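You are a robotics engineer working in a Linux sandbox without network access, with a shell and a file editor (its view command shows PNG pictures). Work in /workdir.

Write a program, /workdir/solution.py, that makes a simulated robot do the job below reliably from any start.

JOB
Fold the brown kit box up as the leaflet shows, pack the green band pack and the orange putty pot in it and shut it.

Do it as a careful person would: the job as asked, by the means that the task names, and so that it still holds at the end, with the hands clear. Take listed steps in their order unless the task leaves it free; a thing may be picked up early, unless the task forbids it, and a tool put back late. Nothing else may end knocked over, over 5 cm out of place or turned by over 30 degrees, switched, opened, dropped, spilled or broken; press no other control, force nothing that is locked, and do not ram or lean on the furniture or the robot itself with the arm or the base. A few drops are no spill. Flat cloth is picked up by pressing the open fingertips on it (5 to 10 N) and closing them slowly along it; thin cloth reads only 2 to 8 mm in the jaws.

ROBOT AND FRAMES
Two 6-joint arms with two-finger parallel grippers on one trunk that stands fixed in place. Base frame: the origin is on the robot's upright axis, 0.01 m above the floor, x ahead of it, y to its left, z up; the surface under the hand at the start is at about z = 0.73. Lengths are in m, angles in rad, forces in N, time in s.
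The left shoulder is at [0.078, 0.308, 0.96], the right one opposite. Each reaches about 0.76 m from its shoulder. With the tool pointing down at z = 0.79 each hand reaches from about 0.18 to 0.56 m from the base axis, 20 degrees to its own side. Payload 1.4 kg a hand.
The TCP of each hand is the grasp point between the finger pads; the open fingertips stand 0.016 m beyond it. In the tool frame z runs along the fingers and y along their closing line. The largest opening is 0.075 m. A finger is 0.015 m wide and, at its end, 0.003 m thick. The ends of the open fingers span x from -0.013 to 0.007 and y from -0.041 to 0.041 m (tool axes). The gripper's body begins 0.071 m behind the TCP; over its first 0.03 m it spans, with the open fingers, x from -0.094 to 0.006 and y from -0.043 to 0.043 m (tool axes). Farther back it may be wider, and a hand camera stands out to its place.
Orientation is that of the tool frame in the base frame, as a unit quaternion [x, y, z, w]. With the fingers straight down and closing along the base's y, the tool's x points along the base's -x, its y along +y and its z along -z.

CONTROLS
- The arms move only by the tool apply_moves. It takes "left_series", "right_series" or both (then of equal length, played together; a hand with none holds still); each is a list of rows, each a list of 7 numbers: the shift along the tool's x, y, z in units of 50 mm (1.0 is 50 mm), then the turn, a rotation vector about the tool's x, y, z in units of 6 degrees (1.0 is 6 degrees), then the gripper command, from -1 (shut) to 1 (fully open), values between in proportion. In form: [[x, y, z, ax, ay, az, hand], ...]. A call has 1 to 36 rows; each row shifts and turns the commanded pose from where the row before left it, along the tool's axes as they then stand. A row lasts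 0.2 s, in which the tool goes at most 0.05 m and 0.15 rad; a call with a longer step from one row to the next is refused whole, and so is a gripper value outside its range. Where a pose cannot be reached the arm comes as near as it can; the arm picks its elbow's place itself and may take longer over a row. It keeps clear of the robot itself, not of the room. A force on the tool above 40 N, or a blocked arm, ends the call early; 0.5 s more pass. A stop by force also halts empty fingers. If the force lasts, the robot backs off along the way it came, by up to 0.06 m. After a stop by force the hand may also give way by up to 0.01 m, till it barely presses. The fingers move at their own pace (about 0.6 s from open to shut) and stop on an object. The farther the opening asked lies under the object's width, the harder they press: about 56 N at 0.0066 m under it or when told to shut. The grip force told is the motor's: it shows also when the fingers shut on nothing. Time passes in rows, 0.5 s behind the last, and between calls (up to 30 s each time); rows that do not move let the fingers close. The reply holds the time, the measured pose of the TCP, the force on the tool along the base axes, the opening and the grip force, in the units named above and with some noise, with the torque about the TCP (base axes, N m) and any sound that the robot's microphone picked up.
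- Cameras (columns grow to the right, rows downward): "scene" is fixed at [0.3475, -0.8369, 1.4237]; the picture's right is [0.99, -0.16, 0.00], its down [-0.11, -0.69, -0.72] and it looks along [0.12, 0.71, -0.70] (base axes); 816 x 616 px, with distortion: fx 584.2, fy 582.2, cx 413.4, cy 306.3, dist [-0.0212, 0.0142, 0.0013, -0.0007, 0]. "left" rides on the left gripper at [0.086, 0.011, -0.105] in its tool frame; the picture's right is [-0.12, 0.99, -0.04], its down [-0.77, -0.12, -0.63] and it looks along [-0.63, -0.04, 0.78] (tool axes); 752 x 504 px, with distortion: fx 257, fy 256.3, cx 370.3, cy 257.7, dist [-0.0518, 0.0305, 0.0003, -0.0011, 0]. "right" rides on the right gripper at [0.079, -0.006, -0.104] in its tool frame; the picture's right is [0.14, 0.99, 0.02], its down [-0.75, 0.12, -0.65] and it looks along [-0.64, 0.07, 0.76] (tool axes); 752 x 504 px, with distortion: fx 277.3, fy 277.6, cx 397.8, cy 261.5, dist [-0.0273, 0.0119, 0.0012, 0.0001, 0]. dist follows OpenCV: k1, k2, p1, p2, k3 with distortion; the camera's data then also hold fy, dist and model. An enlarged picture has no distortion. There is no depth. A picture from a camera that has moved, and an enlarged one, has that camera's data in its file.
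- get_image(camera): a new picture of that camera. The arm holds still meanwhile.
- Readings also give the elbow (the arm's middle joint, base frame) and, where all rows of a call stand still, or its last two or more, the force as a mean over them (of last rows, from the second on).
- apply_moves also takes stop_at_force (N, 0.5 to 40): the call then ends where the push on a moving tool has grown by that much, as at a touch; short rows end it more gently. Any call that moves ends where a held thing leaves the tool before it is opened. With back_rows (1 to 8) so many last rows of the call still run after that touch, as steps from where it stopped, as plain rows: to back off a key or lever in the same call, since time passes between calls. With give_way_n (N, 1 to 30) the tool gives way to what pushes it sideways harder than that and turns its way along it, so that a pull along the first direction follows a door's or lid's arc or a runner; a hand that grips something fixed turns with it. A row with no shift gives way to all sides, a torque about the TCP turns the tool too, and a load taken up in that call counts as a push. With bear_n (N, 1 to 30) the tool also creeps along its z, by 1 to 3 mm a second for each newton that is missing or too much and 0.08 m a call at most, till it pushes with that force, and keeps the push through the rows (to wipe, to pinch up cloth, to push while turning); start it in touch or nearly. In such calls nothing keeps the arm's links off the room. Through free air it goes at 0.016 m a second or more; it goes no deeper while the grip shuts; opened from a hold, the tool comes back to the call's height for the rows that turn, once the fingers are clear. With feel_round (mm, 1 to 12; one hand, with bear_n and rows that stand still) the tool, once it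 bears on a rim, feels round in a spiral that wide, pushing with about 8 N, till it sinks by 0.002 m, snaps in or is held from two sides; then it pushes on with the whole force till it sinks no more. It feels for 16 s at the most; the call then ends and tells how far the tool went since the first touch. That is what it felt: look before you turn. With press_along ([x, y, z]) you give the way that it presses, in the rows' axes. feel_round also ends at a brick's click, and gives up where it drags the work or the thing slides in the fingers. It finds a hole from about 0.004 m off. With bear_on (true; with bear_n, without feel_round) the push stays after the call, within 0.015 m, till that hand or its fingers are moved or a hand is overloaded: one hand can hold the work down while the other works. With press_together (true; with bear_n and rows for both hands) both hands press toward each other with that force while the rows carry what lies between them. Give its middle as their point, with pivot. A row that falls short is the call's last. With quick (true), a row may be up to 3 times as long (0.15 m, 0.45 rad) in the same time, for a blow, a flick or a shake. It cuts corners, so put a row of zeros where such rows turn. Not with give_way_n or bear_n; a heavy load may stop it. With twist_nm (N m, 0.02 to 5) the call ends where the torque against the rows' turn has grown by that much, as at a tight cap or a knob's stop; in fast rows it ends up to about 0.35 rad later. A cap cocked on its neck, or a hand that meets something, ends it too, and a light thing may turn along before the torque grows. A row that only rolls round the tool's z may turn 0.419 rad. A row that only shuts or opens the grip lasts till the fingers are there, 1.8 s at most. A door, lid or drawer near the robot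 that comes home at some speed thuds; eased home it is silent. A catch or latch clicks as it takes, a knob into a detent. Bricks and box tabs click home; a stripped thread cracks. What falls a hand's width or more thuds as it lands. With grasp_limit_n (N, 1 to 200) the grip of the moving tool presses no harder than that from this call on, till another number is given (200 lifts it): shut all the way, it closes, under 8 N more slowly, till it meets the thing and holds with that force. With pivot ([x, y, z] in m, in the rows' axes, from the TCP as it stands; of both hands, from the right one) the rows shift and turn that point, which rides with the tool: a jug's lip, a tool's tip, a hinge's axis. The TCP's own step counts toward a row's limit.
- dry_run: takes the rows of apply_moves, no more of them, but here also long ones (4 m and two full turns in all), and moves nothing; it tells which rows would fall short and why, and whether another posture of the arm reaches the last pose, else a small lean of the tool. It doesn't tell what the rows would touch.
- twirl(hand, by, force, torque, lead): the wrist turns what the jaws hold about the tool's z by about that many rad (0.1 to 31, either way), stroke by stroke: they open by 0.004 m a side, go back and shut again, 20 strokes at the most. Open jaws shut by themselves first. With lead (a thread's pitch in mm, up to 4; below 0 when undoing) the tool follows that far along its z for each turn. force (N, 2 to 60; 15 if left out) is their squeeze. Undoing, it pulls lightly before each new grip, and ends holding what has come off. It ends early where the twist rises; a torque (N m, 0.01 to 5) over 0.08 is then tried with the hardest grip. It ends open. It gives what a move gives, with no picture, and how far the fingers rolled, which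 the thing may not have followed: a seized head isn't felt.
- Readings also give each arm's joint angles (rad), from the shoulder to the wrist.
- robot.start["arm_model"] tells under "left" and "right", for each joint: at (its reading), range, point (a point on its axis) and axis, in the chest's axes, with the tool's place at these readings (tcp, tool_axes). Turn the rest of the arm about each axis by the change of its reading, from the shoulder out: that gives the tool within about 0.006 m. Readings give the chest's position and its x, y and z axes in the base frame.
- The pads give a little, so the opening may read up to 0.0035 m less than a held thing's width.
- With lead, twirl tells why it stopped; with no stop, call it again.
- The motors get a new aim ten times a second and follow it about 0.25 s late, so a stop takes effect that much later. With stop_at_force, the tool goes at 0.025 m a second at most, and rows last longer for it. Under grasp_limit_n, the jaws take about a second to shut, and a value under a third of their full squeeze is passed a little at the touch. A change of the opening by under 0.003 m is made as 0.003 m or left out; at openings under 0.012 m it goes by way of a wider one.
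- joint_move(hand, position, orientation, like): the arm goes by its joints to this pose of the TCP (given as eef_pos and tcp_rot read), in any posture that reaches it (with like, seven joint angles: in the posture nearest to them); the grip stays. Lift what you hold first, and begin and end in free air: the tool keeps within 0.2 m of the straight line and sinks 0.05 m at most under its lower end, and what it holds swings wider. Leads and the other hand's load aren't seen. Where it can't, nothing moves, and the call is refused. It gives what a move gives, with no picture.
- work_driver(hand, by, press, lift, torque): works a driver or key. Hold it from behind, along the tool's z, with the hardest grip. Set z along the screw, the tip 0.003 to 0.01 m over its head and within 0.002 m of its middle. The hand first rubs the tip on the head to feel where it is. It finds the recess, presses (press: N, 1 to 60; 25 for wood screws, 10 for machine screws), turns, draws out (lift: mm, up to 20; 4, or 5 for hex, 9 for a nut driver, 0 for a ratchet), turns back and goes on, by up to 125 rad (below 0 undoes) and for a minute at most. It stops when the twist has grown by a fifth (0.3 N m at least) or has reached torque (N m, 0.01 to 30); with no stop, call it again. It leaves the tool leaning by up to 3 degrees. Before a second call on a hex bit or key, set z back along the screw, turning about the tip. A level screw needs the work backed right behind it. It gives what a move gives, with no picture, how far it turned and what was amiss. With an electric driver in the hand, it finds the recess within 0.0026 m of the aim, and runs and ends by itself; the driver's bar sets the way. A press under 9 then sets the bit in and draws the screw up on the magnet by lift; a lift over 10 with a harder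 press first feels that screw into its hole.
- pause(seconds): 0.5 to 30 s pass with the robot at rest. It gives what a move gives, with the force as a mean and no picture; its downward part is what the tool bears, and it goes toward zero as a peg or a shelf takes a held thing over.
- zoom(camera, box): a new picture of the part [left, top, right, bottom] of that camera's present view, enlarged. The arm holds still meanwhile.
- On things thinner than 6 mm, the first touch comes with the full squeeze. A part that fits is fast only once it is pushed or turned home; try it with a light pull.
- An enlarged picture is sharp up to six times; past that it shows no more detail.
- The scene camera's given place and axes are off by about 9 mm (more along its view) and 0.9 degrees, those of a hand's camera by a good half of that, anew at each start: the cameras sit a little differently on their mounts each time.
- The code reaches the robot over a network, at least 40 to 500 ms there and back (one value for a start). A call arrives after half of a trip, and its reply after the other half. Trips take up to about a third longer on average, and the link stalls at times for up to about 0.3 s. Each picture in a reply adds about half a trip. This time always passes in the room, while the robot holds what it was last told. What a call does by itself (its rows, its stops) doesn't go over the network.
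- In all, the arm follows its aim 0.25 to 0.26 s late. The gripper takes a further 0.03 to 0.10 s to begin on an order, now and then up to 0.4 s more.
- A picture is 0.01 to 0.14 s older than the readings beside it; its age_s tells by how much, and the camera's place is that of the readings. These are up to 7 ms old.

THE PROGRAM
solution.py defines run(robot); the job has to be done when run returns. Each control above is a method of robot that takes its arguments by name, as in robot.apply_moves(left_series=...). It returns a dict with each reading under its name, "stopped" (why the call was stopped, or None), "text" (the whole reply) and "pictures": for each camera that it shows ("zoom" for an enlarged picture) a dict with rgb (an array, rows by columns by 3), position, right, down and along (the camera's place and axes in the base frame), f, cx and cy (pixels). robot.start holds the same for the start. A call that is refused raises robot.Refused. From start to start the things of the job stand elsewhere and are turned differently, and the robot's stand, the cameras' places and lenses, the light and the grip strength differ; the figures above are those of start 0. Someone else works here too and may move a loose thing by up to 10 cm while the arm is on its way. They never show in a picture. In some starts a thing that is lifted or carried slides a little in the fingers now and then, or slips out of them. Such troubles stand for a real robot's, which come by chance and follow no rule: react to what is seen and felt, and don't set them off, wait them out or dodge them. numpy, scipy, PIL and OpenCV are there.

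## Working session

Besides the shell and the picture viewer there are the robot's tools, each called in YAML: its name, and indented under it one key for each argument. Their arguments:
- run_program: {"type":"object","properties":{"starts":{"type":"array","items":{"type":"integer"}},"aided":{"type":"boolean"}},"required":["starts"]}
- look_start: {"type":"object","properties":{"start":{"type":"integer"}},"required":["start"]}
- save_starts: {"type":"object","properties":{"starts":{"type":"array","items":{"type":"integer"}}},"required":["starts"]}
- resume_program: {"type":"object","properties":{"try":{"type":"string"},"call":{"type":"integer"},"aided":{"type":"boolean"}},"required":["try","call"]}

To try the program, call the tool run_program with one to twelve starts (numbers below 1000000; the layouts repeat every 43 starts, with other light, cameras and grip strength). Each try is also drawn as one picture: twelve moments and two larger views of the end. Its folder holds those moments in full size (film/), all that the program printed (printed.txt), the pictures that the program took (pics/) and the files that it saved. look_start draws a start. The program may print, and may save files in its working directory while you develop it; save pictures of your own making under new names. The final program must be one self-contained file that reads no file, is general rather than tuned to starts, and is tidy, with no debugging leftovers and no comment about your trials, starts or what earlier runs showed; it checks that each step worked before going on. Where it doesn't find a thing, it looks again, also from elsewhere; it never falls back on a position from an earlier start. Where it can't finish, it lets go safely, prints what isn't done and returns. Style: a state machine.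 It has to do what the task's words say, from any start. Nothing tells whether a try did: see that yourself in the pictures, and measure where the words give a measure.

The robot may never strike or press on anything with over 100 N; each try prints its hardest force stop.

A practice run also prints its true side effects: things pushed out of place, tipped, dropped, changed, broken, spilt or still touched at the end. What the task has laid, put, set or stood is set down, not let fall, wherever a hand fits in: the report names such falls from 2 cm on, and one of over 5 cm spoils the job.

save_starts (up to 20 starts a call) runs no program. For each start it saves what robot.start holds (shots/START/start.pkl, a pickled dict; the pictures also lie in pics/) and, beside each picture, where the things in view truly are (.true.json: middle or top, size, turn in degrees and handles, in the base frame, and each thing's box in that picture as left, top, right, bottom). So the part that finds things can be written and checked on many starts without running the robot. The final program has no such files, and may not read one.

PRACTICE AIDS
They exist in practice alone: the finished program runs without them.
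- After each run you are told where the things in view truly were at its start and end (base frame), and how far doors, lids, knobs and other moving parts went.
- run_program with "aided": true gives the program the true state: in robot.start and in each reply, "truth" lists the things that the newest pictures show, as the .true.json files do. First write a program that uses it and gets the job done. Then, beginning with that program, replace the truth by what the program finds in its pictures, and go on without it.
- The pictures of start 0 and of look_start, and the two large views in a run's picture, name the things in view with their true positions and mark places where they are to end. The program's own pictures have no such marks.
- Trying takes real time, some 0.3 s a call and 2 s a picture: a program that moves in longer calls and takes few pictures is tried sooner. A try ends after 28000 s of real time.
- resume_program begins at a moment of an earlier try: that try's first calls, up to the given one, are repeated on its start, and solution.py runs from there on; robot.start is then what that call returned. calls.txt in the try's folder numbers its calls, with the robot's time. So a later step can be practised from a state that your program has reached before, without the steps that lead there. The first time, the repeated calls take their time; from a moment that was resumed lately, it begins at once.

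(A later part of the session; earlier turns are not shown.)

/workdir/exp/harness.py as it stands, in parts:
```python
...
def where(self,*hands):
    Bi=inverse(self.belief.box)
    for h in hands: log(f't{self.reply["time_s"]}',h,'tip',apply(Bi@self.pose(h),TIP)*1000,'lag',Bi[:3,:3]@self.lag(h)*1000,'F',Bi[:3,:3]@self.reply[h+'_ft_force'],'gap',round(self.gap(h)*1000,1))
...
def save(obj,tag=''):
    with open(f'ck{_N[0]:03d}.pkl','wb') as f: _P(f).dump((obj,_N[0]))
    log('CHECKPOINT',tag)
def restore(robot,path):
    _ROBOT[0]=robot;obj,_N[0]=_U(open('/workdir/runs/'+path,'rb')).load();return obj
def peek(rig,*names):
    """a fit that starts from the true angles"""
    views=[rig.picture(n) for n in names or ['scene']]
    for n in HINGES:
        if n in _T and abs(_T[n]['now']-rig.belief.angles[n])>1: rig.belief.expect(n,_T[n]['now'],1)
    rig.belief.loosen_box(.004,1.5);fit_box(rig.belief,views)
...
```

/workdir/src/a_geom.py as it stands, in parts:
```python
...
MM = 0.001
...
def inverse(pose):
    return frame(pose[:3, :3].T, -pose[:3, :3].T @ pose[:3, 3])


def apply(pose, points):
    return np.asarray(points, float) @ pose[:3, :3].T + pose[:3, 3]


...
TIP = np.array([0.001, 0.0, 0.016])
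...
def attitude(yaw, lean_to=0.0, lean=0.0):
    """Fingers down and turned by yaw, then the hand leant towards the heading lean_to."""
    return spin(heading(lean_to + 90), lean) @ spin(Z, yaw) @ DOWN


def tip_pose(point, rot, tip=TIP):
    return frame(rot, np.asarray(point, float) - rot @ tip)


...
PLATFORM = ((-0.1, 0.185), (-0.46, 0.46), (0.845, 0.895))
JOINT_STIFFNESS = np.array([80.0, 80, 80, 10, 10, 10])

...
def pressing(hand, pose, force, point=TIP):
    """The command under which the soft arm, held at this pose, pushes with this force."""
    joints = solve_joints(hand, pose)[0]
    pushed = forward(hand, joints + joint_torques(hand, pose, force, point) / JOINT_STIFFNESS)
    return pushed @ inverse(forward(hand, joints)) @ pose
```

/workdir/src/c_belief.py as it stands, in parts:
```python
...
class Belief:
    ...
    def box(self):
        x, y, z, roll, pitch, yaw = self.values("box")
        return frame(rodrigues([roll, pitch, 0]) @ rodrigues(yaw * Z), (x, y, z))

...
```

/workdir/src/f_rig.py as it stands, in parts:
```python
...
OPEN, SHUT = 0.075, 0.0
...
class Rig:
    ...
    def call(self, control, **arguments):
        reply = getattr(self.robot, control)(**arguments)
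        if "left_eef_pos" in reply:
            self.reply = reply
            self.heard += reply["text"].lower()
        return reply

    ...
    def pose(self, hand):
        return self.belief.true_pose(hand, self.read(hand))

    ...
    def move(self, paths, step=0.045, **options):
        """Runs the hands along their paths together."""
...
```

```bash
cd /workdir && cat src/c_belief.py src/d_fit.py src/f_rig.py
```

```text
# ----------------------------------------------------------------------------
# What the robot believes: errors of arms and cameras, the box's place and its folds
# ----------------------------------------------------------------------------

def twist(values):
    return frame(rodrigues(values[3:]), values[:3])


def twist_columns(rot, point):
    """Base-frame twists of unit shifts along, and turns about, the axes rot through point."""
    out = np.zeros((6, 6))
    out[:3, :3] = out[3:, 3:] = rot
    out[:3, 3:] = np.cross(point, rot.T).T
    return out


class Belief:
    """One Gaussian over all that is not read exactly."""

    def __init__(self, start):
        links = np.tile([0.001] * 3 + [0.005] * 3, (6, 1))
        links[:, 3:] += JOINT_AXES * np.array([0.012, 0.035, 0.04, 0.04, 0.02, 0.05])[:, None]
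        links[0, :3] = 0.002
        spreads = {"box": [0.1, 0.1, 0.015, 0.001, 0.001, 1.0],
                   "angles": [0.3] * len(HINGES),
                   "scene": [0.006, 0.006, 0.015, 0.012, 0.012, 0.012]}
        self.mount = {}
        for hand in HANDS:
            spreads[hand + " links"] = links.ravel()
            spreads[hand + " sag"] = [1e-5, 0.002, 0.004, 0.008, 0.008, 1e-5]
            spreads[hand] = [0.004, 0.004, 0.009, 0.008, 0.008, 0.008]
            model = start["arm_model"][hand]
            tool = frame(nearest_rotation(model["tool_axes"]), start[hand + "_eef_pos"])
            self.mount[hand] = inverse(tool) @ View(hand, start["pictures"][hand]).read
        self.part, at = {}, 0
        for name, values in spreads.items():
            self.part[name] = np.arange(at, at + len(values))
            at += len(values)
        self.mean = np.zeros(at)
        self.cov = np.diag(np.concatenate(list(spreads.values())) ** 2)

    def values(self, name):
        return self.mean[self.part[name]]

    @property
    def box(self):
        x, y, z, roll, pitch, yaw = self.values("box")
        return frame(rodrigues([roll, pitch, 0]) @ rodrigues(yaw * Z), (x, y, z))

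    @property
    def yaw(self):
        return np.degrees(self.values("box")[5])

    @property
    def angles(self):
        return dict(zip(HINGES, self.values("angles")))

    def index(self, hinge):
        return self.part["angles"][HINGES.index(hinge)]

    def doubt(self, hinge):
        return np.sqrt(self.cov[self.index(hinge), self.index(hinge)])

    def forget(self, index, value, spread):
        self.mean[index] = value
        self.cov[index, :] = self.cov[:, index] = 0
        self.cov[index, index] = spread ** 2

    def expect(self, hinge, degrees, spread):
        self.forget(self.index(hinge), degrees, spread)

    def expect_box(self, x, y, yaw, spread, turn):
        self.forget(0, x, spread)
        self.forget(1, y, spread)
        self.forget(5, np.radians(yaw), np.radians(turn))

    def loosen_box(self, spread, turn):
        self.expect_box(*self.box[:2, 3], self.yaw, spread, turn)

    def links(self, hand, read):
        """The true link frames when the tool is read at this pose."""
        joints = solve_joints(hand, read)[0]
        joints = joints + self.values(hand + " sag") * weight_torques(hand, joints)
        errors = self.values(hand + " links").reshape(6, 6)
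        out, pose = [], frame(None, SHOULDER[hand])
        for point, axis, angle, error in zip(JOINT_POINTS, JOINT_AXES, joints, errors):
            rot = rodrigues(error[3:]) @ rodrigues(axis * angle)
            pose = pose @ frame(rot, point + error[:3] - rot @ point)
            out.append(pose)
        return out

    def true_pose(self, hand, read):
        solved = forward(hand, solve_joints(hand, read)[0])
        return self.links(hand, read)[-1] @ TOOL_AT_ZERO @ inverse(solved) @ read

    def read_pose(self, hand, true):
        """The reading at which the tool truly has this pose."""
        read = true
        for _ in range(3):
            read = read @ inverse(self.true_pose(hand, read)) @ true
        return read

    def tool_slopes(self, hand, read):
        """The tool's base-frame twist per unit of each unknown."""
        slopes = np.zeros((6, len(self.mean)))
        columns = [twist_columns(link[:3, :3], apply(link, point))
                   for link, point in zip(self.links(hand, read), JOINT_POINTS)]
        slopes[:, self.part[hand + " links"]] = np.hstack(columns)
        about_axes = np.array([c[:, 3:] @ a for c, a in zip(columns, JOINT_AXES)]).T
        torques = weight_torques(hand, solve_joints(hand, read)[0])
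        slopes[:, self.part[hand + " sag"]] = about_axes * torques
        return slopes

    def camera(self, view):
        """A view's true camera pose, and its base-frame twist per unit of each unknown."""
        if view.name == "scene":
            pose, slopes = view.read, np.zeros((6, len(self.mean)))
        else:
            read = view.read @ inverse(self.mount[view.name])
            pose = self.true_pose(view.name, read) @ self.mount[view.name]
            slopes = self.tool_slopes(view.name, read)
        pose = pose @ twist(self.values(view.name))
        slopes[:, self.part[view.name]] = twist_columns(pose[:3, :3], pose[:3, 3])
        return pose, slopes

    def measure(self, slopes, misses, noise):
        slopes = np.atleast_2d(slopes)
        spread = slopes @ self.cov @ slopes.T + np.eye(len(slopes)) * noise ** 2
        gain = self.cov @ slopes.T @ np.linalg.inv(spread)
        self.mean = self.mean + gain @ np.atleast_1d(misses)
        self.cov = self.cov - gain @ spread @ gain.T


# ----------------------------------------------------------------------------
# Pictures
# ----------------------------------------------------------------------------

def nearest_rotation(axes):
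    left, _, right = np.linalg.svd(np.array(axes, float).T)
    return left @ right


class View:
    """A picture with its camera's data."""

    def __init__(self, name, picture):
        self.name = name
        self.rgb = np.asarray(picture["rgb"])
        self.size = np.array(self.rgb.shape[1::-1])
        self.read = frame(nearest_rotation([picture[k] for k in ("right", "down", "along")]),
                          picture["position"])
        self.focal = np.array([picture["f"], picture.get("fy", picture["f"])])
        self.centre = np.array([picture["cx"], picture["cy"]])
        self.dist = np.array(picture.get("dist", np.zeros(5)), float)
        self.smooth = cv2.GaussianBlur(self.rgb.astype(np.float32), (0, 0), 0.8) + 8
        self.hidden = np.zeros(self.rgb.shape[:2], np.uint8)

    def pixels(self, points):
        """Pixels of points given in the camera's frame."""
        xy = np.clip(points[..., :2] / np.maximum(points[..., 2:], 1e-3), -50, 50)
        x, y = xy[..., 0], xy[..., 1]
        r2 = np.minimum(x * x + y * y, 4.0)
        k1, k2, p1, p2, k3 = self.dist
        gain = 1 + r2 * (k1 + r2 * (k2 + r2 * k3))
        bent = np.stack([x * gain + 2 * p1 * x * y + p2 * (r2 + 2 * x * x),
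                         y * gain + p1 * (r2 + 2 * y * y) + 2 * p2 * x * y], -1)
        return bent * self.focal + self.centre

    def inside(self, pixels, border=3):
        return ((pixels > border) & (pixels < self.size - 1 - border)).all(-1)

    def hide(self, parts):
        """Marks the pixels covered by convex parts, given in the camera's frame."""
        for part in parts:
            shares = np.linspace(0, 1, 5)[:, None, None, None]
            points = (part[:, None] * shares + part[None] * (1 - shares)).reshape(-1, 3)
            points = points[points[:, 2] > 0.02]
            if len(points) > 3:
                hull = cv2.convexHull(self.pixels(points).astype(np.int32))
                cv2.fillConvexPoly(self.hidden, hull, 1)
        self.hidden = cv2.dilate(self.hidden, np.ones((9, 9), np.uint8))


def sample(image, pixels):
    flat = np.clip(pixels.reshape(-1, pixels.shape[-2], 2), -9, 9999).astype(np.float32)
    values = cv2.remap(image, flat, None, cv2.INTER_LINEAR, borderMode=cv2.BORDER_REPLICATE)
    return values.reshape(pixels.shape[:-1] + image.shape[2:])


def find_fingertips(belief, hand, views):
    """Corrects a hand camera's mount by where it sees its own open fingertips."""
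    view = views[0]
    grey = np.median([v.smooth[..., :2].mean(2) / np.percentile(v.smooth[..., :2], 70)
                      for v in views], 0).astype(np.float32)
    corners = np.array([[6.3, -39, 15.4], [6.3, 39, 15.4]]) * MM

    def project(points, change=np.zeros(6)):
        mount = belief.mount[hand] @ twist(belief.values(hand) + change)
        return view.pixels(apply(inverse(mount), points))

    found = []
    for corner in corners:
        at = project(corner)
        up = unit(at - project(corner - 0.01 * Z + np.sign(corner[1]) * 0.001 * Y))
        across = np.array([-up[1], up[0]])
        steps = np.arange(-45, 45, 0.25)
        patch = sample(grey, at - steps[:, None, None] * up + steps[None, :, None] * across)
        limit = (np.percentile(patch[-100:], 8) + np.percentile(patch[:100], 30)) / 2
        labels = cv2.connectedComponents((patch < limit).astype(np.uint8))[1]
        counts = np.bincount(labels[-20:].ravel())[1:]
        if not counts.any():
            return False
        rows, columns = np.nonzero(labels == 1 + counts.argmax())
        top = rows.min()
        if top == 0:
            return False
        found.append(at - steps[top] * up + steps[columns[rows < top + 8]].mean() * across)
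    prior = belief.mean.copy(), belief.cov.copy()
    for _ in range(3):
        slopes = np.zeros((4, len(belief.mean)))
        slopes[:, belief.part[hand]] = np.array(
            [(project(corners, d * 1e-5) - project(corners)).ravel() * 1e5 for d in np.eye(6)]).T
        misses = (np.array(found) - project(corners)).ravel() + slopes @ (belief.mean - prior[0])
        belief.mean, belief.cov = prior
        belief.measure(slopes, misses, 0.5)
    return True


# ----------------------------------------------------------------------------
# Fitting the folded box to pictures
# ----------------------------------------------------------------------------

def edge_samples():
    """Points along the panels' edges: panel, place, outward normal, and which hinge it is."""
    rows = []
    for number, (name, panel) in enumerate(PANELS.items()):
        for a, b in zip(panel.outline, np.roll(panel.outline, -1, 0)):
            count = int(np.linalg.norm(b - a) / (4 * MM))
            normal = np.cross(unit(b - a), Z)
            if count < 3 or (name != "floor" and normal @ panel.outward < -0.999):
                continue
            hinges = [i for i, child in enumerate(PANELS.values())
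                      if child.parent == name and normal @ child.outward > 0.999]
            for share in (np.arange(count) + 0.5) / count:
                point = a + (b - a) * share
                if name == "inner" and normal[1] > 0.9 and 33 * MM < abs(point[0]) < 66 * MM:
                    point = point + 3 * MM * Y
                rows.append((number, point, normal, hinges[0] if hinges else 0))
    for x in np.r_[-65:-33:2.5, 35:67:2.5]:
        rows.append((0, np.array([x, 74.3, 0]) * MM, Y, -1))
    return [np.array(column) for column in zip(*rows)]


EDGE_PANEL, EDGE_POINT, EDGE_NORMAL, EDGE_HINGE = edge_samples()


def carried_by():
    """Which hinges (columns) move which panel (rows)."""
    table = np.zeros((len(PANELS), len(HINGES)))
    for row, name in enumerate(PANELS):
        while name != "floor":
            table[row, HINGES.index(name)] = 1
            name = PANELS[name].parent
    return table


CARRIED = carried_by()


def card_depths(frames, rays, margin):
    """For each panel and ray from the camera: at which multiple of the ray it is hit, or inf."""
    depths = np.full((len(frames), len(rays)), np.inf)
    for number, (pose, panel) in enumerate(zip(frames, PANELS.values())):
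        eye, local = inverse(pose)[:3, 3], rays @ pose[:3, :3]
        normals = np.cross(unit(np.roll(panel.outline, -1, 0) - panel.outline), Z)
        limits = np.r_[(normals * panel.outline).sum(1) + margin, HALF_CARD, HALF_CARD]
        normals = np.vstack([normals, Z, -Z])
        rate = local @ normals.T + 1e-12
        reach = (limits - normals @ eye) / rate
        enter = np.where(rate < 0, reach, 0).max(1)
        hit = enter < np.where(rate > 0, reach, np.inf).min(1)
        depths[number, hit] = enter[hit]
    return depths


class Sketch:
    """The edges of the box that a view should show."""

    def __init__(self, view, box_in_camera, angles):
        self.frames = np.array([box_in_camera @ f for f in panel_frames(angles).values()])
        rot = self.frames[EDGE_PANEL, :3, :3]
        points = np.einsum("nij,nj->ni", rot, EDGE_POINT) + self.frames[EDGE_PANEL, :3, 3]
        outward, face = np.einsum("nij,nj->ni", rot, EDGE_NORMAL), rot[:, :, 2]
        along = np.cross(face, outward)
        side = unit(np.cross(along, points))
        side *= np.sign((side * outward).sum(1) + 1e-12)[:, None]
        cut, slot = EDGE_HINGE == 0, EDGE_HINGE < 0
        lift = (side * face).sum(1)
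        offset = np.where(cut[:, None], face * np.sign(lift)[:, None], side) * HALF_CARD
        scale = view.focal[0] / np.maximum(points[:, 2], 0.01)
        own = np.arange(len(PANELS))[:, None]
        own = (own == EDGE_PANEL) | ((own == EDGE_HINGE) & (EDGE_HINGE > 0))
        covered = np.where(own, np.inf, card_depths(self.frames, points, MM)).min(0)
        covered = (1 - covered) * np.linalg.norm(points, axis=1) > 3 * MM
        beyond = points + offset + side * (3 / scale + MM)[:, None]
        free = np.isinf(card_depths(self.frames, beyond, 0).min(0))
        free &= np.isinf(card_depths(self.frames, beyond + side * 3 * MM, 0).min(0))
        towards = -face * np.sign((face * points).sum(1))[:, None] * HALF_CARD
        child = self.frames[np.maximum(EDGE_HINGE, 0), :3, 2]
        corner = (face + child) / np.maximum(1 + (face * child).sum(1), 0.7)[:, None]
        inner = (face * points).sum(1) < 0
        both = inner == ((child * points).sum(1) < 0)
        crease = np.where(inner[:, None], corner, -unit(corner)) * HALF_CARD
        offset = np.where(((EDGE_HINGE > 0) & both)[:, None], crease, offset)
        offset = np.where(slot[:, None], towards, offset)
        points = points + offset
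        pixels = view.pixels(points)
        tangent = view.pixels(points + along * MM) - pixels
        normal = unit(tangent[:, ::-1] * [1, -1])
        normal *= np.sign(((view.pixels(points + side * MM) - pixels) * normal).sum(1))[:, None]
        other = np.where(slot[:, None], points + outward * 2.2 * MM, points - 2 * offset)
        width = np.abs(((view.pixels(other) - pixels) * normal).sum(1))
        bend = np.abs(np.r_[0, list(angles.values())])[np.maximum(EDGE_HINGE, 0)]
        keep = ~covered & (points[:, 2] > 0.03) & view.inside(pixels, 5)
        keep &= (np.abs(points[:, :2]).max(1) < 1.7 * points[:, 2]) & (cut | slot | (bend > 30))
        keep &= sample(view.hidden, pixels) == 0
        self.points, self.pixels, self.normal = points[keep], pixels[keep], normal[keep]
        self.panel, self.free, self.slot = EDGE_PANEL[keep], (free & ~slot)[keep], slot[keep]
        self.crease = (EDGE_HINGE > 0)[keep]
        self.width = np.where(slot | (cut & ((outward * points).sum(1) < 0)), width, 0)[keep]
        self.scale = scale[keep]
        self.weight = np.minimum(np.linalg.norm(tangent, axis=1)[keep], 1.0)


def edge_strength(view, sketch, reach):
    """How much the picture looks like each sketched edge, at steps of a pixel across it."""
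    steps = np.arange(-reach, reach + 1)[None, :, None]

    def colour(shift):
        shift = np.reshape(shift, (-1, 1, 1))
        return sample(view.smooth, sketch.pixels[:, None] + sketch.normal[:, None] * (steps + shift))

    def warmth(rgb):
        return np.log(rgb[..., 0] / rgb[..., 2])

    within, beyond = colour(-3 - sketch.width), colour(3)
    before, after = colour(-1), colour(1)
    step = warmth(within) - warmth(beyond)
    rise = (after - before)[..., 2] / beyond[..., 2]
    return np.maximum(rise, 0) * (step > 0.15) * (beyond[..., 2] > 1.1 * within[..., 2]) * sketch.free[:, None] * 3


def fit_box(belief, views, rounds=8):
    """Updates the belief from pictures; gives the share of sketched outline that was found."""
    size = len(belief.mean)
    play = np.tile([0.0004] * 3 + [0.003] * 3, len(views))
    prior = np.r_[belief.mean, np.zeros(len(play))]
    cov = np.zeros((len(prior),) * 2)
    cov[:size, :size], cov[size:, size:] = belief.cov, np.diag(play ** 2)
    scales = np.sqrt(np.diag(cov))
    stiffness = np.linalg.inv(cov / np.outer(scales, scales)) / np.outer(scales, scales)
    state = prior.copy()
    for turn in range(rounds):
        parts, shares = [], []
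        for number, view in enumerate(views):
            own = size + 6 * number + np.arange(6)
            camera, camera_slopes = belief.camera(view)
            camera = camera @ twist(state[own])
            sketch = Sketch(view, inverse(camera) @ belief.box, belief.angles)
            if len(sketch.points) < 10:
                shares.append((0, 0))
                continue
            pull = np.stack([((view.pixels(sketch.points + d * 1e-5) - sketch.pixels)
                              * sketch.normal).sum(1) * 1e5 for d in np.eye(3)], 1) @ camera[:3, :3].T
            wrench = np.c_[pull, np.cross(apply(camera, sketch.points), pull)]
            slopes = np.zeros((len(pull), len(state)))
            slopes[:, :size] = -wrench @ camera_slopes
            slopes[:, own] = -wrench @ twist_columns(camera[:3, :3], camera[:3, 3])
            slopes[:, belief.part["box"]] = wrench @ twist_columns(np.eye(3), belief.box[:3, 3])
            hinges = np.array([twist_columns(f[:3, :3], apply(f, PANELS[n].hinge))[:, 3:] @ PANELS[n].axis
                               for n, f in zip(HINGES, camera @ sketch.frames[1:])]).T
            slopes[:, belief.part["angles"]] = np.radians(wrench @ hinges) * CARRIED[sketch.panel]
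            spread = np.sqrt(((slopes @ cov) * slopes).sum(1))
            spread = np.minimum(spread, 20) * 0.55 ** turn + 0.4 + 0.3 * MM * sketch.scale
            reach = int(min(2.5 * spread.max(), 50)) + 2
            strength = edge_strength(view, sketch, reach)
            steps = np.arange(-reach, reach + 1)
            liked = strength * np.exp(-0.5 * (steps / (2 * spread[:, None] + 1)) ** 2)
            peak = (strength[:, 1:-1] >= strength[:, :-2]) & (strength[:, 1:-1] >= strength[:, 2:])
            best, rows = (liked[:, 1:-1] * peak).argmax(1) + 1, np.arange(len(pull))
            low, top, high = (strength[rows, best + k] for k in (-1, 0, 1))
            miss = steps[best] + np.clip((low - high) / np.minimum(2 * (low - 2 * top + high), -1e-6), -1, 1)
            noise = 1.0 + 0.9 * MM * sketch.scale
            trust = np.clip((top - 0.1) / 0.3, 0, 1) * sketch.weight / noise ** 2
            parts.append((slopes, miss, trust, spread))
            met = (top > 0.15) & (np.abs(miss) < 1 + MM * sketch.scale)
            shares.append(((met * sketch.weight)[sketch.free].sum(), sketch.weight[sketch.free].sum()))
            view.debug = sketch, miss, top, met
        if not parts:
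            return shares
        slopes, miss, trust, spread = (np.concatenate(p) for p in zip(*parts))
        change = np.zeros(len(state))
        for slack in (3, 2, 1.4):
            weight = trust / (1 + ((miss - slopes @ change) / (slack * spread)) ** 2) ** 2
            normal = stiffness + slopes.T @ (slopes * weight[:, None])
            change = np.linalg.solve(normal, slopes.T @ (weight * miss) + stiffness @ (prior - state))
        state = state + change
        belief.mean = state[:size].copy()
    posterior = np.linalg.inv(normal * np.outer(scales, scales)) * np.outer(scales, scales)
    belief.cov = (posterior + posterior.T)[:size, :size] / 2
    return shares


# ----------------------------------------------------------------------------
# Moving and looking
# ----------------------------------------------------------------------------

OPEN, SHUT = 0.075, 0.0


class Trouble(Exception):
    """A step did not work."""


class Rig:
    """Drives the robot in true base-frame poses, and keeps the belief up to date."""

    def __init__(self, robot):
        self.robot = robot
        self.reply = robot.start
        self.belief = Belief(robot.start)
        self.scene = View("scene", robot.start["pictures"]["scene"])
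        self.command = {hand: self.read(hand) for hand in HANDS}
        self.opening = {hand: self.gap(hand) for hand in HANDS}
        self.heard = ""

    def call(self, control, **arguments):
        reply = getattr(self.robot, control)(**arguments)
        if "left_eef_pos" in reply:
            self.reply = reply
            self.heard += reply["text"].lower()
        return reply

    def read(self, hand):
        return frame(Rotation.from_quat(self.reply[hand + "_tcp_rot"]).as_matrix(),
                     self.reply[hand + "_eef_pos"])

    def gap(self, hand):
        return self.reply[hand + "_finger_gap"]

    def pose(self, hand):
        return self.belief.true_pose(hand, self.read(hand))

    def aim(self, hand):
        return self.belief.true_pose(hand, self.command[hand])

    def lag(self, hand):
        """How far the fingertips are from where they are told to be."""
        return apply(self.read(hand), TIP) - apply(self.command[hand], TIP)

    def stations(self, hand, path, step):
        """Cuts a path of poses and openings into the read pose and opening of each row."""
        pose, opening, out = self.command[hand], self.opening[hand], []
        for goal in path:
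            if np.isscalar(goal):
                opening = goal
                out.append((pose, opening))
                continue
            goal = self.belief.read_pose(hand, goal)
            way = inverse(pose) @ goal
            turn = np.linalg.norm(rotvec(way[:3, :3])) / min(0.145, 12 * step)
            count = int(max(np.linalg.norm(way[:3, 3]) / step, turn)) + 1
            out += [(blend(pose, goal, (i + 1) / count), opening) for i in range(count)]
            pose = goal
        return out

    def move(self, paths, step=0.045, **options):
        """Runs the hands along their paths together."""
        stations = {hand: self.stations(hand, path, step) for hand, path in paths.items() if path}
        length = max(map(len, stations.values()))
        for first in range(0, length, 36):
            series = {}
            for hand, own in stations.items():
                series[hand + "_series"] = rows = []
                for row in range(first, min(first + 36, length)):
                    pose, opening = own[min(row, len(own) - 1)]
                    way = inverse(self.command[hand]) @ pose
                    rows.append([float(v) for v in (*(way[:3, 3] / 0.05),
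                                                    *(np.degrees(rotvec(way[:3, :3])) / 6),
                                                    np.clip(2 * opening / OPEN - 1, -1, 1))])
                    self.command[hand], self.opening[hand] = pose, opening
            reply = self.call("apply_moves", **series, **options)
            if reply["stopped"] or "out of reach" in reply["text"]:
                self.command.update({hand: self.read(hand) for hand in stations})
                raise Trouble("a move was cut short")

    def picture(self, name):
        """A hand camera's picture, or the scene camera's enlarged round the box; arms masked."""
        if name == "scene":
            frames = panel_frames(self.belief.angles)
            corners = np.vstack([apply(frames[n], panel.outline) for n, panel in PANELS.items()])
            camera = self.belief.camera(self.scene)[0]
            pixels = self.scene.pixels(apply(inverse(camera) @ self.belief.box, corners))
            low = np.clip(pixels.min(0) - 35, 0, self.scene.size - 60)
            high = np.clip(pixels.max(0) + 35, 60, self.scene.size)
            reply = self.call("zoom", camera=name, box=[int(v) for v in (*low, *high)])
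            view = View(name, reply["pictures"]["zoom"])
        else:
            view = View(name, self.call("get_image", camera=name)["pictures"][name])
        self.mask_robot(view)
        return view

    def mask_robot(self, view):
        parts = [block(*PLATFORM)]
        for hand in HANDS:
            links, own = self.belief.links(hand, self.read(hand)), hand_parts(self.gap(hand))
            parts += [apply(self.pose(hand), p) for p in (own[:-2] if hand == view.name else own)]
            parts += [apply(links[index], p) for index, p in LINK_PARTS]
        to_camera = inverse(self.belief.camera(view)[0])
        view.hide([apply(to_camera, part) for part in parts])

    def look(self, *names):
        views = [self.picture(name) for name in names]
        return fit_box(self.belief, views)
```

```bash
cd /workdir && cat exp/harness.py exp/e3.py exp/e4.py mk last dev.py
```

```text
import pickle, os, time, traceback, copy, base64
np.set_printoptions(precision=1,suppress=True,linewidth=200)
_log=open('log.txt','w');_N=[0];_T={}
def log(*a): print(f'#{_N[0]}',*a,file=_log,flush=True)
_NAMES={'right side':'near','left side':'far','back wall':'back','front wall':'front','wall top':'rim','inner wall':'inner','lid':'lid','lid flap':'flap','right lid wing':'near wing','left lid wing':'far wing','right back ear':'near back ear','left back ear':'far back ear','right front ear':'near front ear','left front ear':'far front ear','brown kit box':'B'}
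def _short(n): return ''.join(w[0] for w in n.split()) if ' ' in n else n
def _truth(r):
    T={}
    for t in r.get('truth') or []:
        n=t['name'].replace('brown kit box ','');T[_NAMES.get(n,n)]=t
    return T
_call=Rig.call
def call(self,control,**a):
    r=_call(self,control,**a);_N[0]+=1
    if control in('get_image','zoom'): _T.update(_truth(r))
    elif control!='dry_run':
        ex=[l for l in r['text'].split('\n') if not l.startswith(('left_','right_','time_s','chest','left joints','right joints'))]
        if ex or r['stopped']: log('TEXT',r['stopped'],ex)
    return r
Rig.call=call
def where(self,*hands):
    Bi=inverse(self.belief.box)
    for h in hands: log(f't{self.reply["time_s"]}',h,'tip',apply(Bi@self.pose(h),TIP)*1000,'lag',Bi[:3,:3]@self.lag(h)*1000,'F',Bi[:3,:3]@self.reply[h+'_ft_force'],'gap',round(self.gap(h)*1000,1))
Rig.where=where
def _vget(self):
    d={k:v for k,v in self.__dict__.items() if k not in('smooth','debug','rgb','hidden')}
    d['jpg']=cv2.imencode('.jpg',self.rgb,[cv2.IMWRITE_JPEG_QUALITY,96,cv2.IMWRITE_JPEG_SAMPLING_FACTOR,cv2.IMWRITE_JPEG_SAMPLING_FACTOR_444])[1];d['hid']=cv2.imencode('.png',self.hidden)[1];return d
def _vset(d):
    v=View.__new__(View);d=dict(d);v.rgb=cv2.imdecode(d.pop('jpg'),1);v.hidden=cv2.imdecode(d.pop('hid'),0);v.__dict__.update(d);v.smooth=cv2.GaussianBlur(v.rgb.astype(np.float32),(0,0),0.8)+8;return v
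_fit=fit_box
def fit_box(belief,views,*a,**k):
    pickle.dump(dict(belief=copy.deepcopy(belief.__dict__),views=[_vget(v) for v in views],truth=dict(_T),a=a,k=k),open(f'fit{_N[0]:03d}.pkl','wb'))
    out=_fit(belief,views,*a,**k);A=belief.angles
    s=' '.join(f"{_short(n)}={A[n]:.0f}"+(f"~{belief.doubt(n):.0f}" if belief.doubt(n)>2 else '')+(f"/{_T[n]['now']:.0f}" if n in _T else '') for n in HINGES if abs(A[n])>1.5 or abs(_T.get(n,{}).get('now',0))>1.5)
    b=_T.get('B')
    log('fit',' '.join(f'{v.name[0]}{m:.0f}/{t:.0f}' for v,(m,t) in zip(views,out)),'box',(belief.box[:3,3]*1000).round(0),f'{belief.yaw:.1f}',*(['d',((belief.box[:3,3]-b['centre'])*1000).round(0),round((belief.yaw-b['yaw'])%360-180),f"tilt{b['tilt']}" if b['tilt'] else ''] if b else []),s)
    _T.clear()
    return out
class _P(pickle.Pickler):
    def persistent_id(s,o):
        if o is _ROBOT[0]: return ('robot',)
        if isinstance(o,View): return ('view',_vget(o))
        if isinstance(o,type) and globals().get(o.__name__) is o and o.__module__==__name__: return ('cls',o.__name__)
class _U(pickle.Unpickler):
    def persistent_load(s,p): return _ROBOT[0] if p[0]=='robot' else _vset(p[1]) if p[0]=='view' else globals()[p[1]]
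_ROBOT=[None]
def save(obj,tag=''):
    with open(f'ck{_N[0]:03d}.pkl','wb') as f: _P(f).dump((obj,_N[0]))
    log('CHECKPOINT',tag)
def restore(robot,path):
    _ROBOT[0]=robot;obj,_N[0]=_U(open('/workdir/runs/'+path,'rb')).load();return obj
def peek(rig,*names):
    """a fit that starts from the true angles"""
    views=[rig.picture(n) for n in names or ['scene']]
    for n in HINGES:
        if n in _T and abs(_T[n]['now']-rig.belief.angles[n])>1: rig.belief.expect(n,_T[n]['now'],1)
    rig.belief.loosen_box(.004,1.5);fit_box(rig.belief,views)
def run(robot):
    _ROBOT[0]=robot
    try: main(robot)
    except Exception: log(traceback.format_exc())
def main(robot):
    g=Rig(robot);t=_truth(robot.start)['B'];b=g.belief
    log(os.getcwd(),os.path.exists('/workdir/runs/005_start0/log.txt'))
    b.expect_box(*t['centre'][:2],t['yaw']%360-180,.01,2);b.mean[2]=.74
    g.look('scene')
    V={h:[] for h in HANDS}
    for L,R in [((.36,.1,.92,-60,200,10),(.38,-.3,.9,60,0,5)),((.40,.06,.9,-110,160,15),(.42,-.22,.88,100,200,20)),((.42,.04,.89,-10,120,25),(.42,-.3,.86,-30,100,10))]:
        g.move({h:[tip_pose(p[:3],attitude(*p[3:])),OPEN,OPEN] for h,p in zip(HANDS,(L,R))})
        for h in HANDS: V[h].append(g.picture(h))
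    for h in HANDS:
        log(find_fingertips(b,h,V[h]),b.values(h)*1000)
        for v in V[h]: fit_box(b,[v])
    P=lambda x,y,z,R:b.box@tip_pose(np.array([x,y,z])*MM,R)
    RL=attitude(-140,80,30);RR=attitude(60,230,20)
    g.move({'left':[P(30,50,150,RL),SHUT,P(30,50,25,RL),SHUT],'right':[P(-140,-50,120,RR),SHUT,P(-155,-50,25,RR),SHUT]})
    g.look('left','right')
    for z in [5,0,-5,-10,-20]: g.move({'left':[P(30,50,z,RL)]},.005);g.where('left')
    peek(g,'left','scene')
    for z in [5,0,-3,-6]: g.move({'right':[P(-155,-50,z,RR)]},.005);g.where('right')
    peek(g,'right','scene');save(g)
    for x in [-147,-140,-133,-126]: g.move({'right':[P(x,-50,-5,RR)]},.003);g.where('right')
    peek(g,'right','scene')
    for a in [15,30,45,60,90]:
        g.move({'right':[P(-91.5-35*np.cos(np.radians(a)),-50,-3+40*np.sin(np.radians(a)),RR)]},.003);g.where('right')
        peek(g)
    g.move({'right':[P(-150,-50,50,RR)]},.01)
    peek(g);g.call('pause',seconds=10);peek(g,'scene','left','right');save(g)
def stiff(g,h):
    P=g.read(h);q=solve_joints(h,P)[0];dq=solve_joints(h,g.command[h])[0]-q
    t=joint_torques(h,P,-np.array(g.reply[h+'_ft_force']),np.zeros(3))-np.array([l[:3,:3]@a for l,a in zip(link_frames(h,q),JOINT_AXES)])@g.reply[h+'_torque']
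    log('dq mrad',dq*1000,'K',t/dq)
def main(robot):
    g=restore(robot,'006_start15/ck048.pkl');b=g.belief
    P=lambda x,y,z,R,tip=TIP:b.box@tip_pose(np.array([x,y,z])*MM,R,tip)
    F=lambda *f:b.box[:3,:3]@f
    stiff(g,'left')
    g.move({'left':[pressing('left',g.pose('left'),-15*Z),SHUT]},.005);g.where('left');stiff(g,'left')
    RR=attitude(90,270,10)
    g.move({'right':[P(-151,-40,12,RR),SHUT]},.02);peek(g,'right','scene')
    g.move({'right':[P(-151,-40,-3,RR)]},.004);g.where('right');stiff(g,'right')
    Q=g.pose('right');z0=apply(inverse(b.box)@Q,TIP)[2]*1000
    g.move({'right':[pressing('right',P(-146,-40,z0,RR),F(4.5,0,-3)),SHUT,SHUT]},.004);g.where('right');stiff(g,'right')
    peek(g,'right','scene');save(g)
    for a in [5,15,30,45,60]:
        c,s=np.cos(np.radians(a)),np.sin(np.radians(a))
        g.move({'right':[pressing('right',P(-94.5-52*c,-40,z0+52*s,RR),F(4*c,0,-2*s))]},.002);g.where('right')
        peek(g)
    g.move({'right':[P(-160,-40,50,RR)]},.01)
    peek(g);g.call('pause',seconds=10);peek(g,'scene','left','right');save(g)
#!/bin/bash
cd /workdir; cat src/[a-z]_*.py exp/harness.py "$@" > solution.py; python3 -m py_compile solution.py
#!/bin/bash
ls -d /workdir/runs/* | tail -${1:-1} | head -1
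import glob,pickle,sys,json,time,os
for f in sorted(glob.glob('/workdir/src/[a-z]_*.py')): exec(compile(open(f).read(),f,'exec'))
np.set_printoptions(precision=2,suppress=True,linewidth=200)
def dbg(view,scale=1):
    im=view.rgb[...,::-1].copy();sk,miss,top,met=view.debug
    for p,f,m in zip(sk.pixels,sk.free,met):
        cv2.circle(im,tuple(int(round(x*16)) for x in p),20,((0,255,0) if f else (255,255,0)) if m else ((0,0,255) if f else (255,0,255)),-1,cv2.LINE_AA,4)
    return im
def tile(ims,cols=3,w=600,out='/workdir/tmp/m.png'):
    h=max(int(i.shape[0]*w/i.shape[1]) for i in ims);rows=(len(ims)+cols-1)//cols;M=np.zeros((rows*h,cols*w,3),'u1')
    for k,i in enumerate(ims):
        i=cv2.resize(i,(w,int(i.shape[0]*w/i.shape[1])),interpolation=cv2.INTER_AREA);M[k//cols*h:k//cols*h+i.shape[0],k%cols*w:k%cols*w+w]=i
    cv2.imwrite(out,M)
```

View /workdir/start0/pics/000_scene.png

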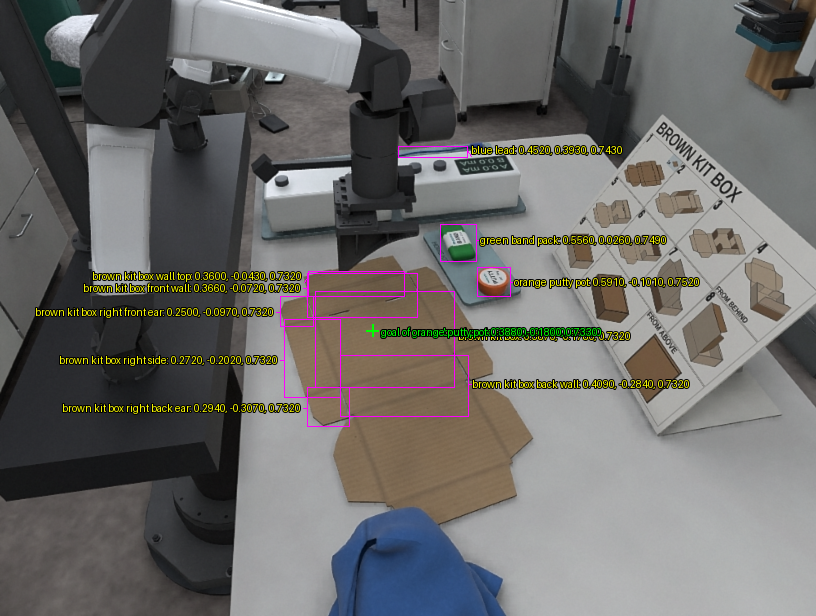

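```bash
cd /workdir && ls runs tmp pics start0/pics && cat runs/008_start15/log.txt | head -50; cat runs/006_start15/log.txt | head -70
```

```text
pics:

runs:
001_start0
003_start0
004_start0
005_start0
005_start11
005_start7
006_start15
007_start15
008_start15

start0/pics:
000_left.json
000_left.png
000_right.json
000_right.png
000_scene.json
000_scene.png

tmp:
cal.pkl
cal.py
flat.py
h.py
m.png
rect.py
t1.py
t2.py
top.py
#50 dq [  3.9   7.2   2.7 -14.4  -7.5  -2.9] t [12. 59. 48.  4.  6. -3.] F [0.6, -0.1, 2.2] tip [-161.2  -39.8    5.1]
#51 dq [  5.1   5.5   3.7 -13.5  -7.4  -1.7] t [-0. 37. 36.  8. -5. -2.] F [0.4, 0.3, 1.2] tip [-160.8  -40.1    2.8]
#52 dq [  4.3   5.    3.6 -12.6  -7.4  -2.5] t [-4. 52. 37.  1. -8. -1.] F [0.2, 0.3, 2.0] tip [-160.8  -39.8    1.7]
#53 dq [  5.3   7.9   3.7 -15.6  -7.4  -1.5] t [ -5. 141.  68. -16.   1.  -7.] F [-0.4, 0.2, 6.0] tip [-160.9  -40.1    1.4]
#54 dq [  2.6  10.3   3.1 -15.9  -5.5  -3.1] t [-20. 271.  92. -53.  -0. -12.] F [-2.0, 0.1, 12.3] tip [-160.8  -39.7    0.9]
#55 dq [  2.7  14.    3.8 -20.1  -5.5  -3.1] t [  2. 287.  85. -65.  15.  -9.] F [-2.1, -1.0, 13.3] tip [-160.8  -39.7    0.9]
#56 dq [  3.7  16.2   5.5 -25.8  -4.5  -1.8] t [-16. 399. 151. -67.   8. -14.] F [-2.3, -0.2, 17.7] tip [-160.9  -40.2    0.7]
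#57 dq [  3.4  16.7   4.6 -25.4  -4.5  -2.1] t [  8. 392. 133. -75.  25. -12.] F [-2.3, -1.3, 17.7] tip [-161.1  -40.2    0.7]
#58 dq [  5.1  13.1   9.8 -31.2   2.4  -6.6] t [ -2. 500. 323.  11.  27.  -0.] F [1.3, 0.7, 19.0] tip [-161.2  -39.7    0.7]
#59 dq [  1.1  13.4  10.2 -31.9  -7.1  -1.7] t [-101.  526.  300.  -12.  -29.   -0.] F [-1.3, 3.4, 20.7] tip [-160.9  -41.2    0.7]
#60 dq [ 2.2 15.5  6.7 42.6 -1.8 -1. ] t [-44. 398. 290.  40.  -8.   3.] F [1.1, 2.4, 14.1] tip [-163.7  -40.9    0.7]
#61 dq [   3.6   13.9    8.7 -105.7   -2.    -7.3] t [-33. 512. 239. -59.  12.  -1.] F [-1.5, 0.3, 21.8] tip [-159.9  -40.3    0.6]
#62 dq [  8.2  13.1  10.3 -33.1  60.3   0.8] t [ 30. 462. 177. -77.  61. -10.] F [-1.7, -2.1, 20.4] tip [-161.5  -38.7    0.5]
#63 dq [ -2.4  15.6   6.4 -26.9 -64.1  -2.3] t [-100.  317.   94.  -77.  -54.  -12.] F [-3.8, 2.4, 14.9] tip [-160.5  -42.3    0.9]
#64 dq [ -1.2  11.4  11.7 -26.4   5.5   7.3] t [-58. 401. 214. -26.  -7.   3.] F [-0.9, 1.6, 16.4] tip [-161.   -40.6    0.6]
#65 dq [  0.2  12.1  10.9 -37.5   2.3 -22.7] t [-59. 462. 240. -31.  -7. -11.] F [-1.4, 2.0, 18.9] tip [-161.   -40.7    0.6]
#66 dq [  0.4  11.3   6.8 -26.7   1.8   9.6] t [-41. 430. 304.  30.  11.  17.] F [1.4, 1.7, 15.7] tip [-161.   -40.6    0.8]
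#67 dq [  1.    9.    5.4 -21.4   0.9  10. ] t [-44. 272. 169.  -0.  -3.   6.] F [0.0, 1.5, 10.6] tip [-160.8  -40.5    1. ]
#68 dq [  1.6   6.9   2.8 -15.3  -0.   10.5] t [-47. 307. 222.  25.  -6.   9.] F [0.8, 2.0, 11.1] tip [-160.8  -40.5    1.1]
#69 dq [  2.8   3.5   2.3 -11.5  -0.1   8.9] t [-45. 192. 175.  42. -10.  10.] F [1.3, 2.2, 6.1] tip [-160.8  -40.9    1.2]
#70 dq [ 3.   1.   4.1 -6.5 -0.1  9.9] t [ -9. -15. -91. -63.  -6.  -9.] F [-2.4, -0.7, 1.5] tip [-159.1  -40.8    1.8]
#71 dq [ 4.6 -1.6  3.4 -3.7 -0.2 10.3] t [-12. -33.  14.  27.  -7.   3.] F [0.7, 0.8, -2.2] tip [-159.2  -41.2    2.1]
#72 dq [ 4.  -5.5  4.5 -0.9 -0.2  9.7] t [ -8. -37. -46. -14.  -9.  -1.] F [-0.9, -0.1, -1.0] tip [-158.8  -41.     2.3]
#72 [ -8.3 287.6 243.4   8.1   8.8   5.6]
#0 /workdir/runs/006_start15 True
#1 fit s330/338 box [432. -89. 738.] 20.0 d [-1. -4. -0.] 0  
#10 True [ 0.   0.1  4.5 -0.  -0.  -0.1]
#10 fit l177/178 box [438. -89. 743.] 19.6 d [ 5. -4.  5.] 0  
#10 fit l215/217 box [439. -88. 741.] 19.6 
#10 fit l182/189 box [442. -88. 742.] 19.3 
#10 True [-0.1  2.4 -9.3 -1.2  0.3 -2.7]
#10 fit r218/219 box [442. -90. 741.] 19.2 
#10 fit r159/159 box [440. -91. 742.] 19.2 
#10 fit r155/155 box [441. -92. 742.] 19.2 
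#13 fit l183/185 r116/118 box [439. -91. 735.] 19.3 d [ 6. -6. -3.] -1  
#14 t26.0 left tip [28.9 52.8  4.6] lag [-1.1  2.9 -0.1] F [-2.7  4.2  1.6] gap 0.0
#15 t27.6 left tip [29.  52.2  1.6] lag [-1.   2.4  1.9] F [-3.8  4.6  4.8] gap 0.0
#16 t29.0 left tip [29.8 50.9  0.6] lag [-0.2  1.   5.8] F [-3.5  4.9 11.5] gap 0.0
#17 t30.5 left tip [30.5 46.6 -0.4] lag [ 0.5 -3.2  9.6] F [-4.6  7.2 17.8] gap 0.0
#18 t32.1 left tip [33.9 38.3 -1.6] lag [  4.  -11.7  17.9] F [-5.6 11.3 27.3] gap 0.0
#20 fit l146/151 s258/259 box [447. -97. 734.] 18.9 d [ 2. -0. -4.] 0  
#21 t36.3 right tip [-157.7  -50.1    5. ] lag [-2.7 -0.   0.1] F [-2.7  1.6  1.4] gap 0.0
#22 t37.8 right tip [-156.7  -50.3    0.7] lag [-1.6 -0.2  0.8] F [-0.3  0.4  2.7] gap 0.0
#23 t39.0 right tip [-156.7  -50.7   -0.3] lag [-1.5 -0.7  2.8] F [-4.7  0.4 18. ] gap 0.0
#24 t40.3 right tip [-158.1  -50.3   -2.2] lag [-2.9 -0.3  4.1] F [-3.4  0.2 30. ] gap 0.0
#26 fit r97/101 s248/249 box [ 451. -100.  733.] 18.8 d [ 6. -3. -5.] 0  
#26 CHECKPOINT 
#27 t44.0 right tip [-160.5  -46.9   -2. ] lag [-13.4   3.2   4. ] F [-8.1 -0.2 36.5] gap 0.0
#28 t45.7 right tip [-160.2  -47.    -2. ] lag [-20.1   3.1   4.4] F [-8.7  0.1 36.8] gap 0.0
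#29 t47.3 right tip [-160.   -46.8   -2.1] lag [-26.9   3.4   4.6] F [-8.5  0.2 37.5] gap 0.0
#30 t49.0 right tip [-159.6  -46.6   -2.1] lag [-33.6   3.6   5. ] F [-9.2 -0.1 37.2] gap 0.0
#32 fit r84/84 s254/255 box [ 452. -101.  733.] 18.8 d [ 6. -3. -5.] 0  
#33 t53.0 right tip [-139.4  -48.9    4.9] lag [-14.4   1.2  -1.8] F [-1.8 -0.4 -2.1] gap 0.0
#34 fit s253/256 box [ 452. -100.  733.] 19.0 d [ 4. -1. -5.] 0  
#35 t55.8 right tip [-122.2  -50.1   16.2] lag [-0.4 -0.1 -0.8] F [ 0.   0.3 -3.5] gap 0.0
#36 fit s260/261 box [ 452. -101.  733.] 19.1 d [ 4. -2. -5.] 0  
#37 t58.6 right tip [-115.8  -49.7   24.1] lag [ 0.4  0.3 -1.2] F [ 0.1 -0.6 -2.7] gap 0.0
#38 fit s269/276 box [ 451. -102.  733.] 19.3 d [ 3. -3. -5.] 0  
#39 t61.4 right tip [-109.1  -49.8   30.7] lag [-0.1  0.2 -1. ] F [-0.3  0.1 -3.2] gap 0.0
#40 fit s280/287 box [ 451. -102.  733.] 19.3 d [ 3. -3. -5.] 0  
#41 t64.8 right tip [-90.5 -50.4  38.5] lag [ 1.1 -0.4  1.6] F [-4.1  1.6  0.9] gap 0.0
#42 fit s291/298 box [ 451. -103.  733.] 19.3 d [ 3. -4. -5.] 0  
#44 fit s251/252 box [ 452. -101.  733.] 19.1 d [ 4. -2. -5.] 0  
#48 fit s252/252 l146/151 r132/136 box [ 452. -103.  733.] 19.2 d [ 3. -4. -5.] 0  
#48 CHECKPOINT 
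```

```bash
cd /workdir && sed -i 's/JOINT_STIFFNESS = np.array(\[80.0, 80, 80, 10, 10, 10\])/JOINT_STIFFNESS = np.array([290.0, 290, 270, 10, 10, 10])/' src/a_geom.py && cat > exp/e4.py <<'EOF'
def main(robot):
    g=restore(robot,'006_start15/ck048.pkl');b=g.belief
    P=lambda x,y,z,R,tip=TIP:b.box@tip_pose(np.array([x,y,z])*MM,R,tip)
    F=lambda *f:b.box[:3,:3]@f
    g.move({'left':[pressing('left',g.pose('left'),-15*Z),SHUT]},.005);g.where('left')
    RR=attitude(90,270,10)
    g.move({'right':[P(-151,-40,12,RR),SHUT]},.02);peek(g,'right','scene')
    for z in [5,3,1.5,0,-1.5,-3]:
        g.move({'right':[P(-151,-40,z,RR)]},.004);g.where('right')
        if g.reply['right_ft_force'][2]>5: break
    Q=g.pose('right');z0=apply(inverse(b.box)@Q,TIP)[2]*1000
    g.move({'right':[pressing('right',P(-146,-40,z0+.5,RR),F(4.5,0,0)),SHUT,SHUT]},.004);g.where('right')
    peek(g,'right','scene');save(g)
    for a in [2,5,15,30,45,60]:
        c,s=np.cos(np.radians(a)),np.sin(np.radians(a))
        g.move({'right':[pressing('right',P(-94.5-52*c,-40,z0+52*s,RR),F(4*c,0,0))]},.002);g.where('right')
        peek(g)
    g.move({'right':[P(-160,-40,50,RR)]},.01)
    peek(g);g.call('pause',seconds=10);peek(g,'scene','left','right');save(g)
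EOF
./mk exp/e4.py
```

```text
(no output)
```

resume_program:
  try: "006_start15"
  call: 48
  aided: true

```text
start 15: the program ran to its end; ended at 136 s after 30 calls; force stops 0; side effects: kit box is still touched; picture: runs/009_start15/film.png
truly, at the start (base frame, m): brown kit box middle [0.433, -0.085, 0.738], turned -160.0 degrees; green band pack middle [0.64, 0.066, 0.755], turned 105.0 degrees; brown kit box inside top [0.434, -0.086, 0.739], turned -160.0 degrees; orange putty pot middle [0.646, -0.069, 0.758], turned 53.0 degrees; brown kit box right side middle [0.322, -0.124, 0.738], turned to 0.0 degrees (shut 90.0, open 0.0); brown kit box inner wall middle [0.377, 0.073, 0.738], turned to -0.0 degrees (shut 90.0, open 0.0); brown kit box right back ear middle [0.358, -0.226, 0.738], turned to 0.0 degrees (shut 90.0, open 0.0); suction unit middle [0.404, 0.22, 0.795], turned -178.0 degrees; brown kit box wall top middle [0.387, 0.045, 0.738], turned to -0.0 degrees (shut 90.0, open 0.0); brown kit box front wall middle [0.397, 0.017, 0.738], turned to -0.0 degrees (shut 90.0, open 0.0); brown kit box right front ear middle [0.286, -0.023, 0.738], turned to -0.0 degrees (shut 90.0, open 0.0); brown kit box back wall middle [0.469, -0.187, 0.738], turned to -0.0 degrees (shut 90.0, open 0.0); brown kit box right lid wing middle [0.404, -0.323, 0.738], turned to 0.0 degrees (shut 90.0, open 0.0); brown kit box left front ear middle [0.508, 0.056, 0.738], turned to -0.0 degrees (shut 90.0, open 0.0); brown kit box lid middle [0.504, -0.284, 0.738], turned to 0.0 degrees (shut 90.0, open 0.0); green plug middle [0.302, 0.305, 0.753], turned 92.0 degrees
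truly, at the end (base frame, m): brown kit box middle [0.452, -0.1, 0.738], turned -159.0 degrees; green band pack middle [0.64, 0.066, 0.755], turned 105.0 degrees; brown kit box inside top [0.453, -0.101, 0.739], turned -159.0 degrees; orange putty pot middle [0.646, -0.069, 0.758], turned 53.0 degrees; brown kit box front wall middle [0.413, 0.001, 0.738], turned to 0.0 degrees (shut 90.0, open 0.0); brown kit box wall top middle [0.403, 0.029, 0.738], turned to -0.0 degrees (shut 90.0, open 0.0); brown kit box right side middle [0.342, -0.142, 0.738], turned to 0.8 degrees (shut 90.0, open 0.0); brown kit box right back ear middle [0.381, -0.242, 0.738], turned to 0.0 degrees (shut 90.0, open 0.0); brown kit box left front ear middle [0.524, 0.043, 0.738], turned to 0.0 degrees (shut 90.0, open 0.0); brown kit box left side middle [0.562, -0.057, 0.738], turned to 0.0 degrees (shut 90.0, open 0.0); brown kit box inner wall middle [0.392, 0.057, 0.738], turned to -0.0 degrees (shut 90.0, open 0.0); brown kit box right front ear middle [0.303, -0.042, 0.738], turned to 0.0 degrees (shut 90.0, open 0.0); brown kit box back wall middle [0.491, -0.201, 0.738], turned to 0.0 degrees (shut 90.0, open 0.0); brown kit box right lid wing middle [0.429, -0.339, 0.738], turned to 0.0 degrees (shut 90.0, open 0.0); brown kit box left back ear middle [0.601, -0.157, 0.738], turned to 0.0 degrees (shut 90.0, open 0.0); kit goods board middle [0.643, 0.022, 0.741], turned -78.0 degrees
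truly, parts that move: brown kit box right side turns from 90 (shut) to 0 (open) degrees: 0 at the start, 0 to 1.2 on the way, 0.8 at the end; brown kit box inner wall turns from 90 (shut) to 0 (open) degrees: -0 at the start, -0 to -0 on the way, -0 at the end; brown kit box right back ear turns from 90 (shut) to 0 (open) degrees: 0 at the start, 0 to 0 on the way, 0 at the end; brown kit box wall top turns from 90 (shut) to 0 (open) degrees: -0 at the start, -0 to -0 on the way, -0 at the end; brown kit box front wall turns from 90 (shut) to 0 (open) degrees: -0 at the start, -0 to -0 on the way, 0 at the end; brown kit box right front ear turns from 90 (shut) to 0 (open) degrees: -0 at the start, -0 to -0 on the way, 0 at the end; brown kit box back wall turns from 90 (shut) to 0 (open) degrees: -0 at the start, -0 to -0 on the way, 0 at the end; brown kit box right lid wing turns from 90 (shut) to 0 (open) degrees: 0 at the start, 0 to 0 on the way, 0 at the end
```

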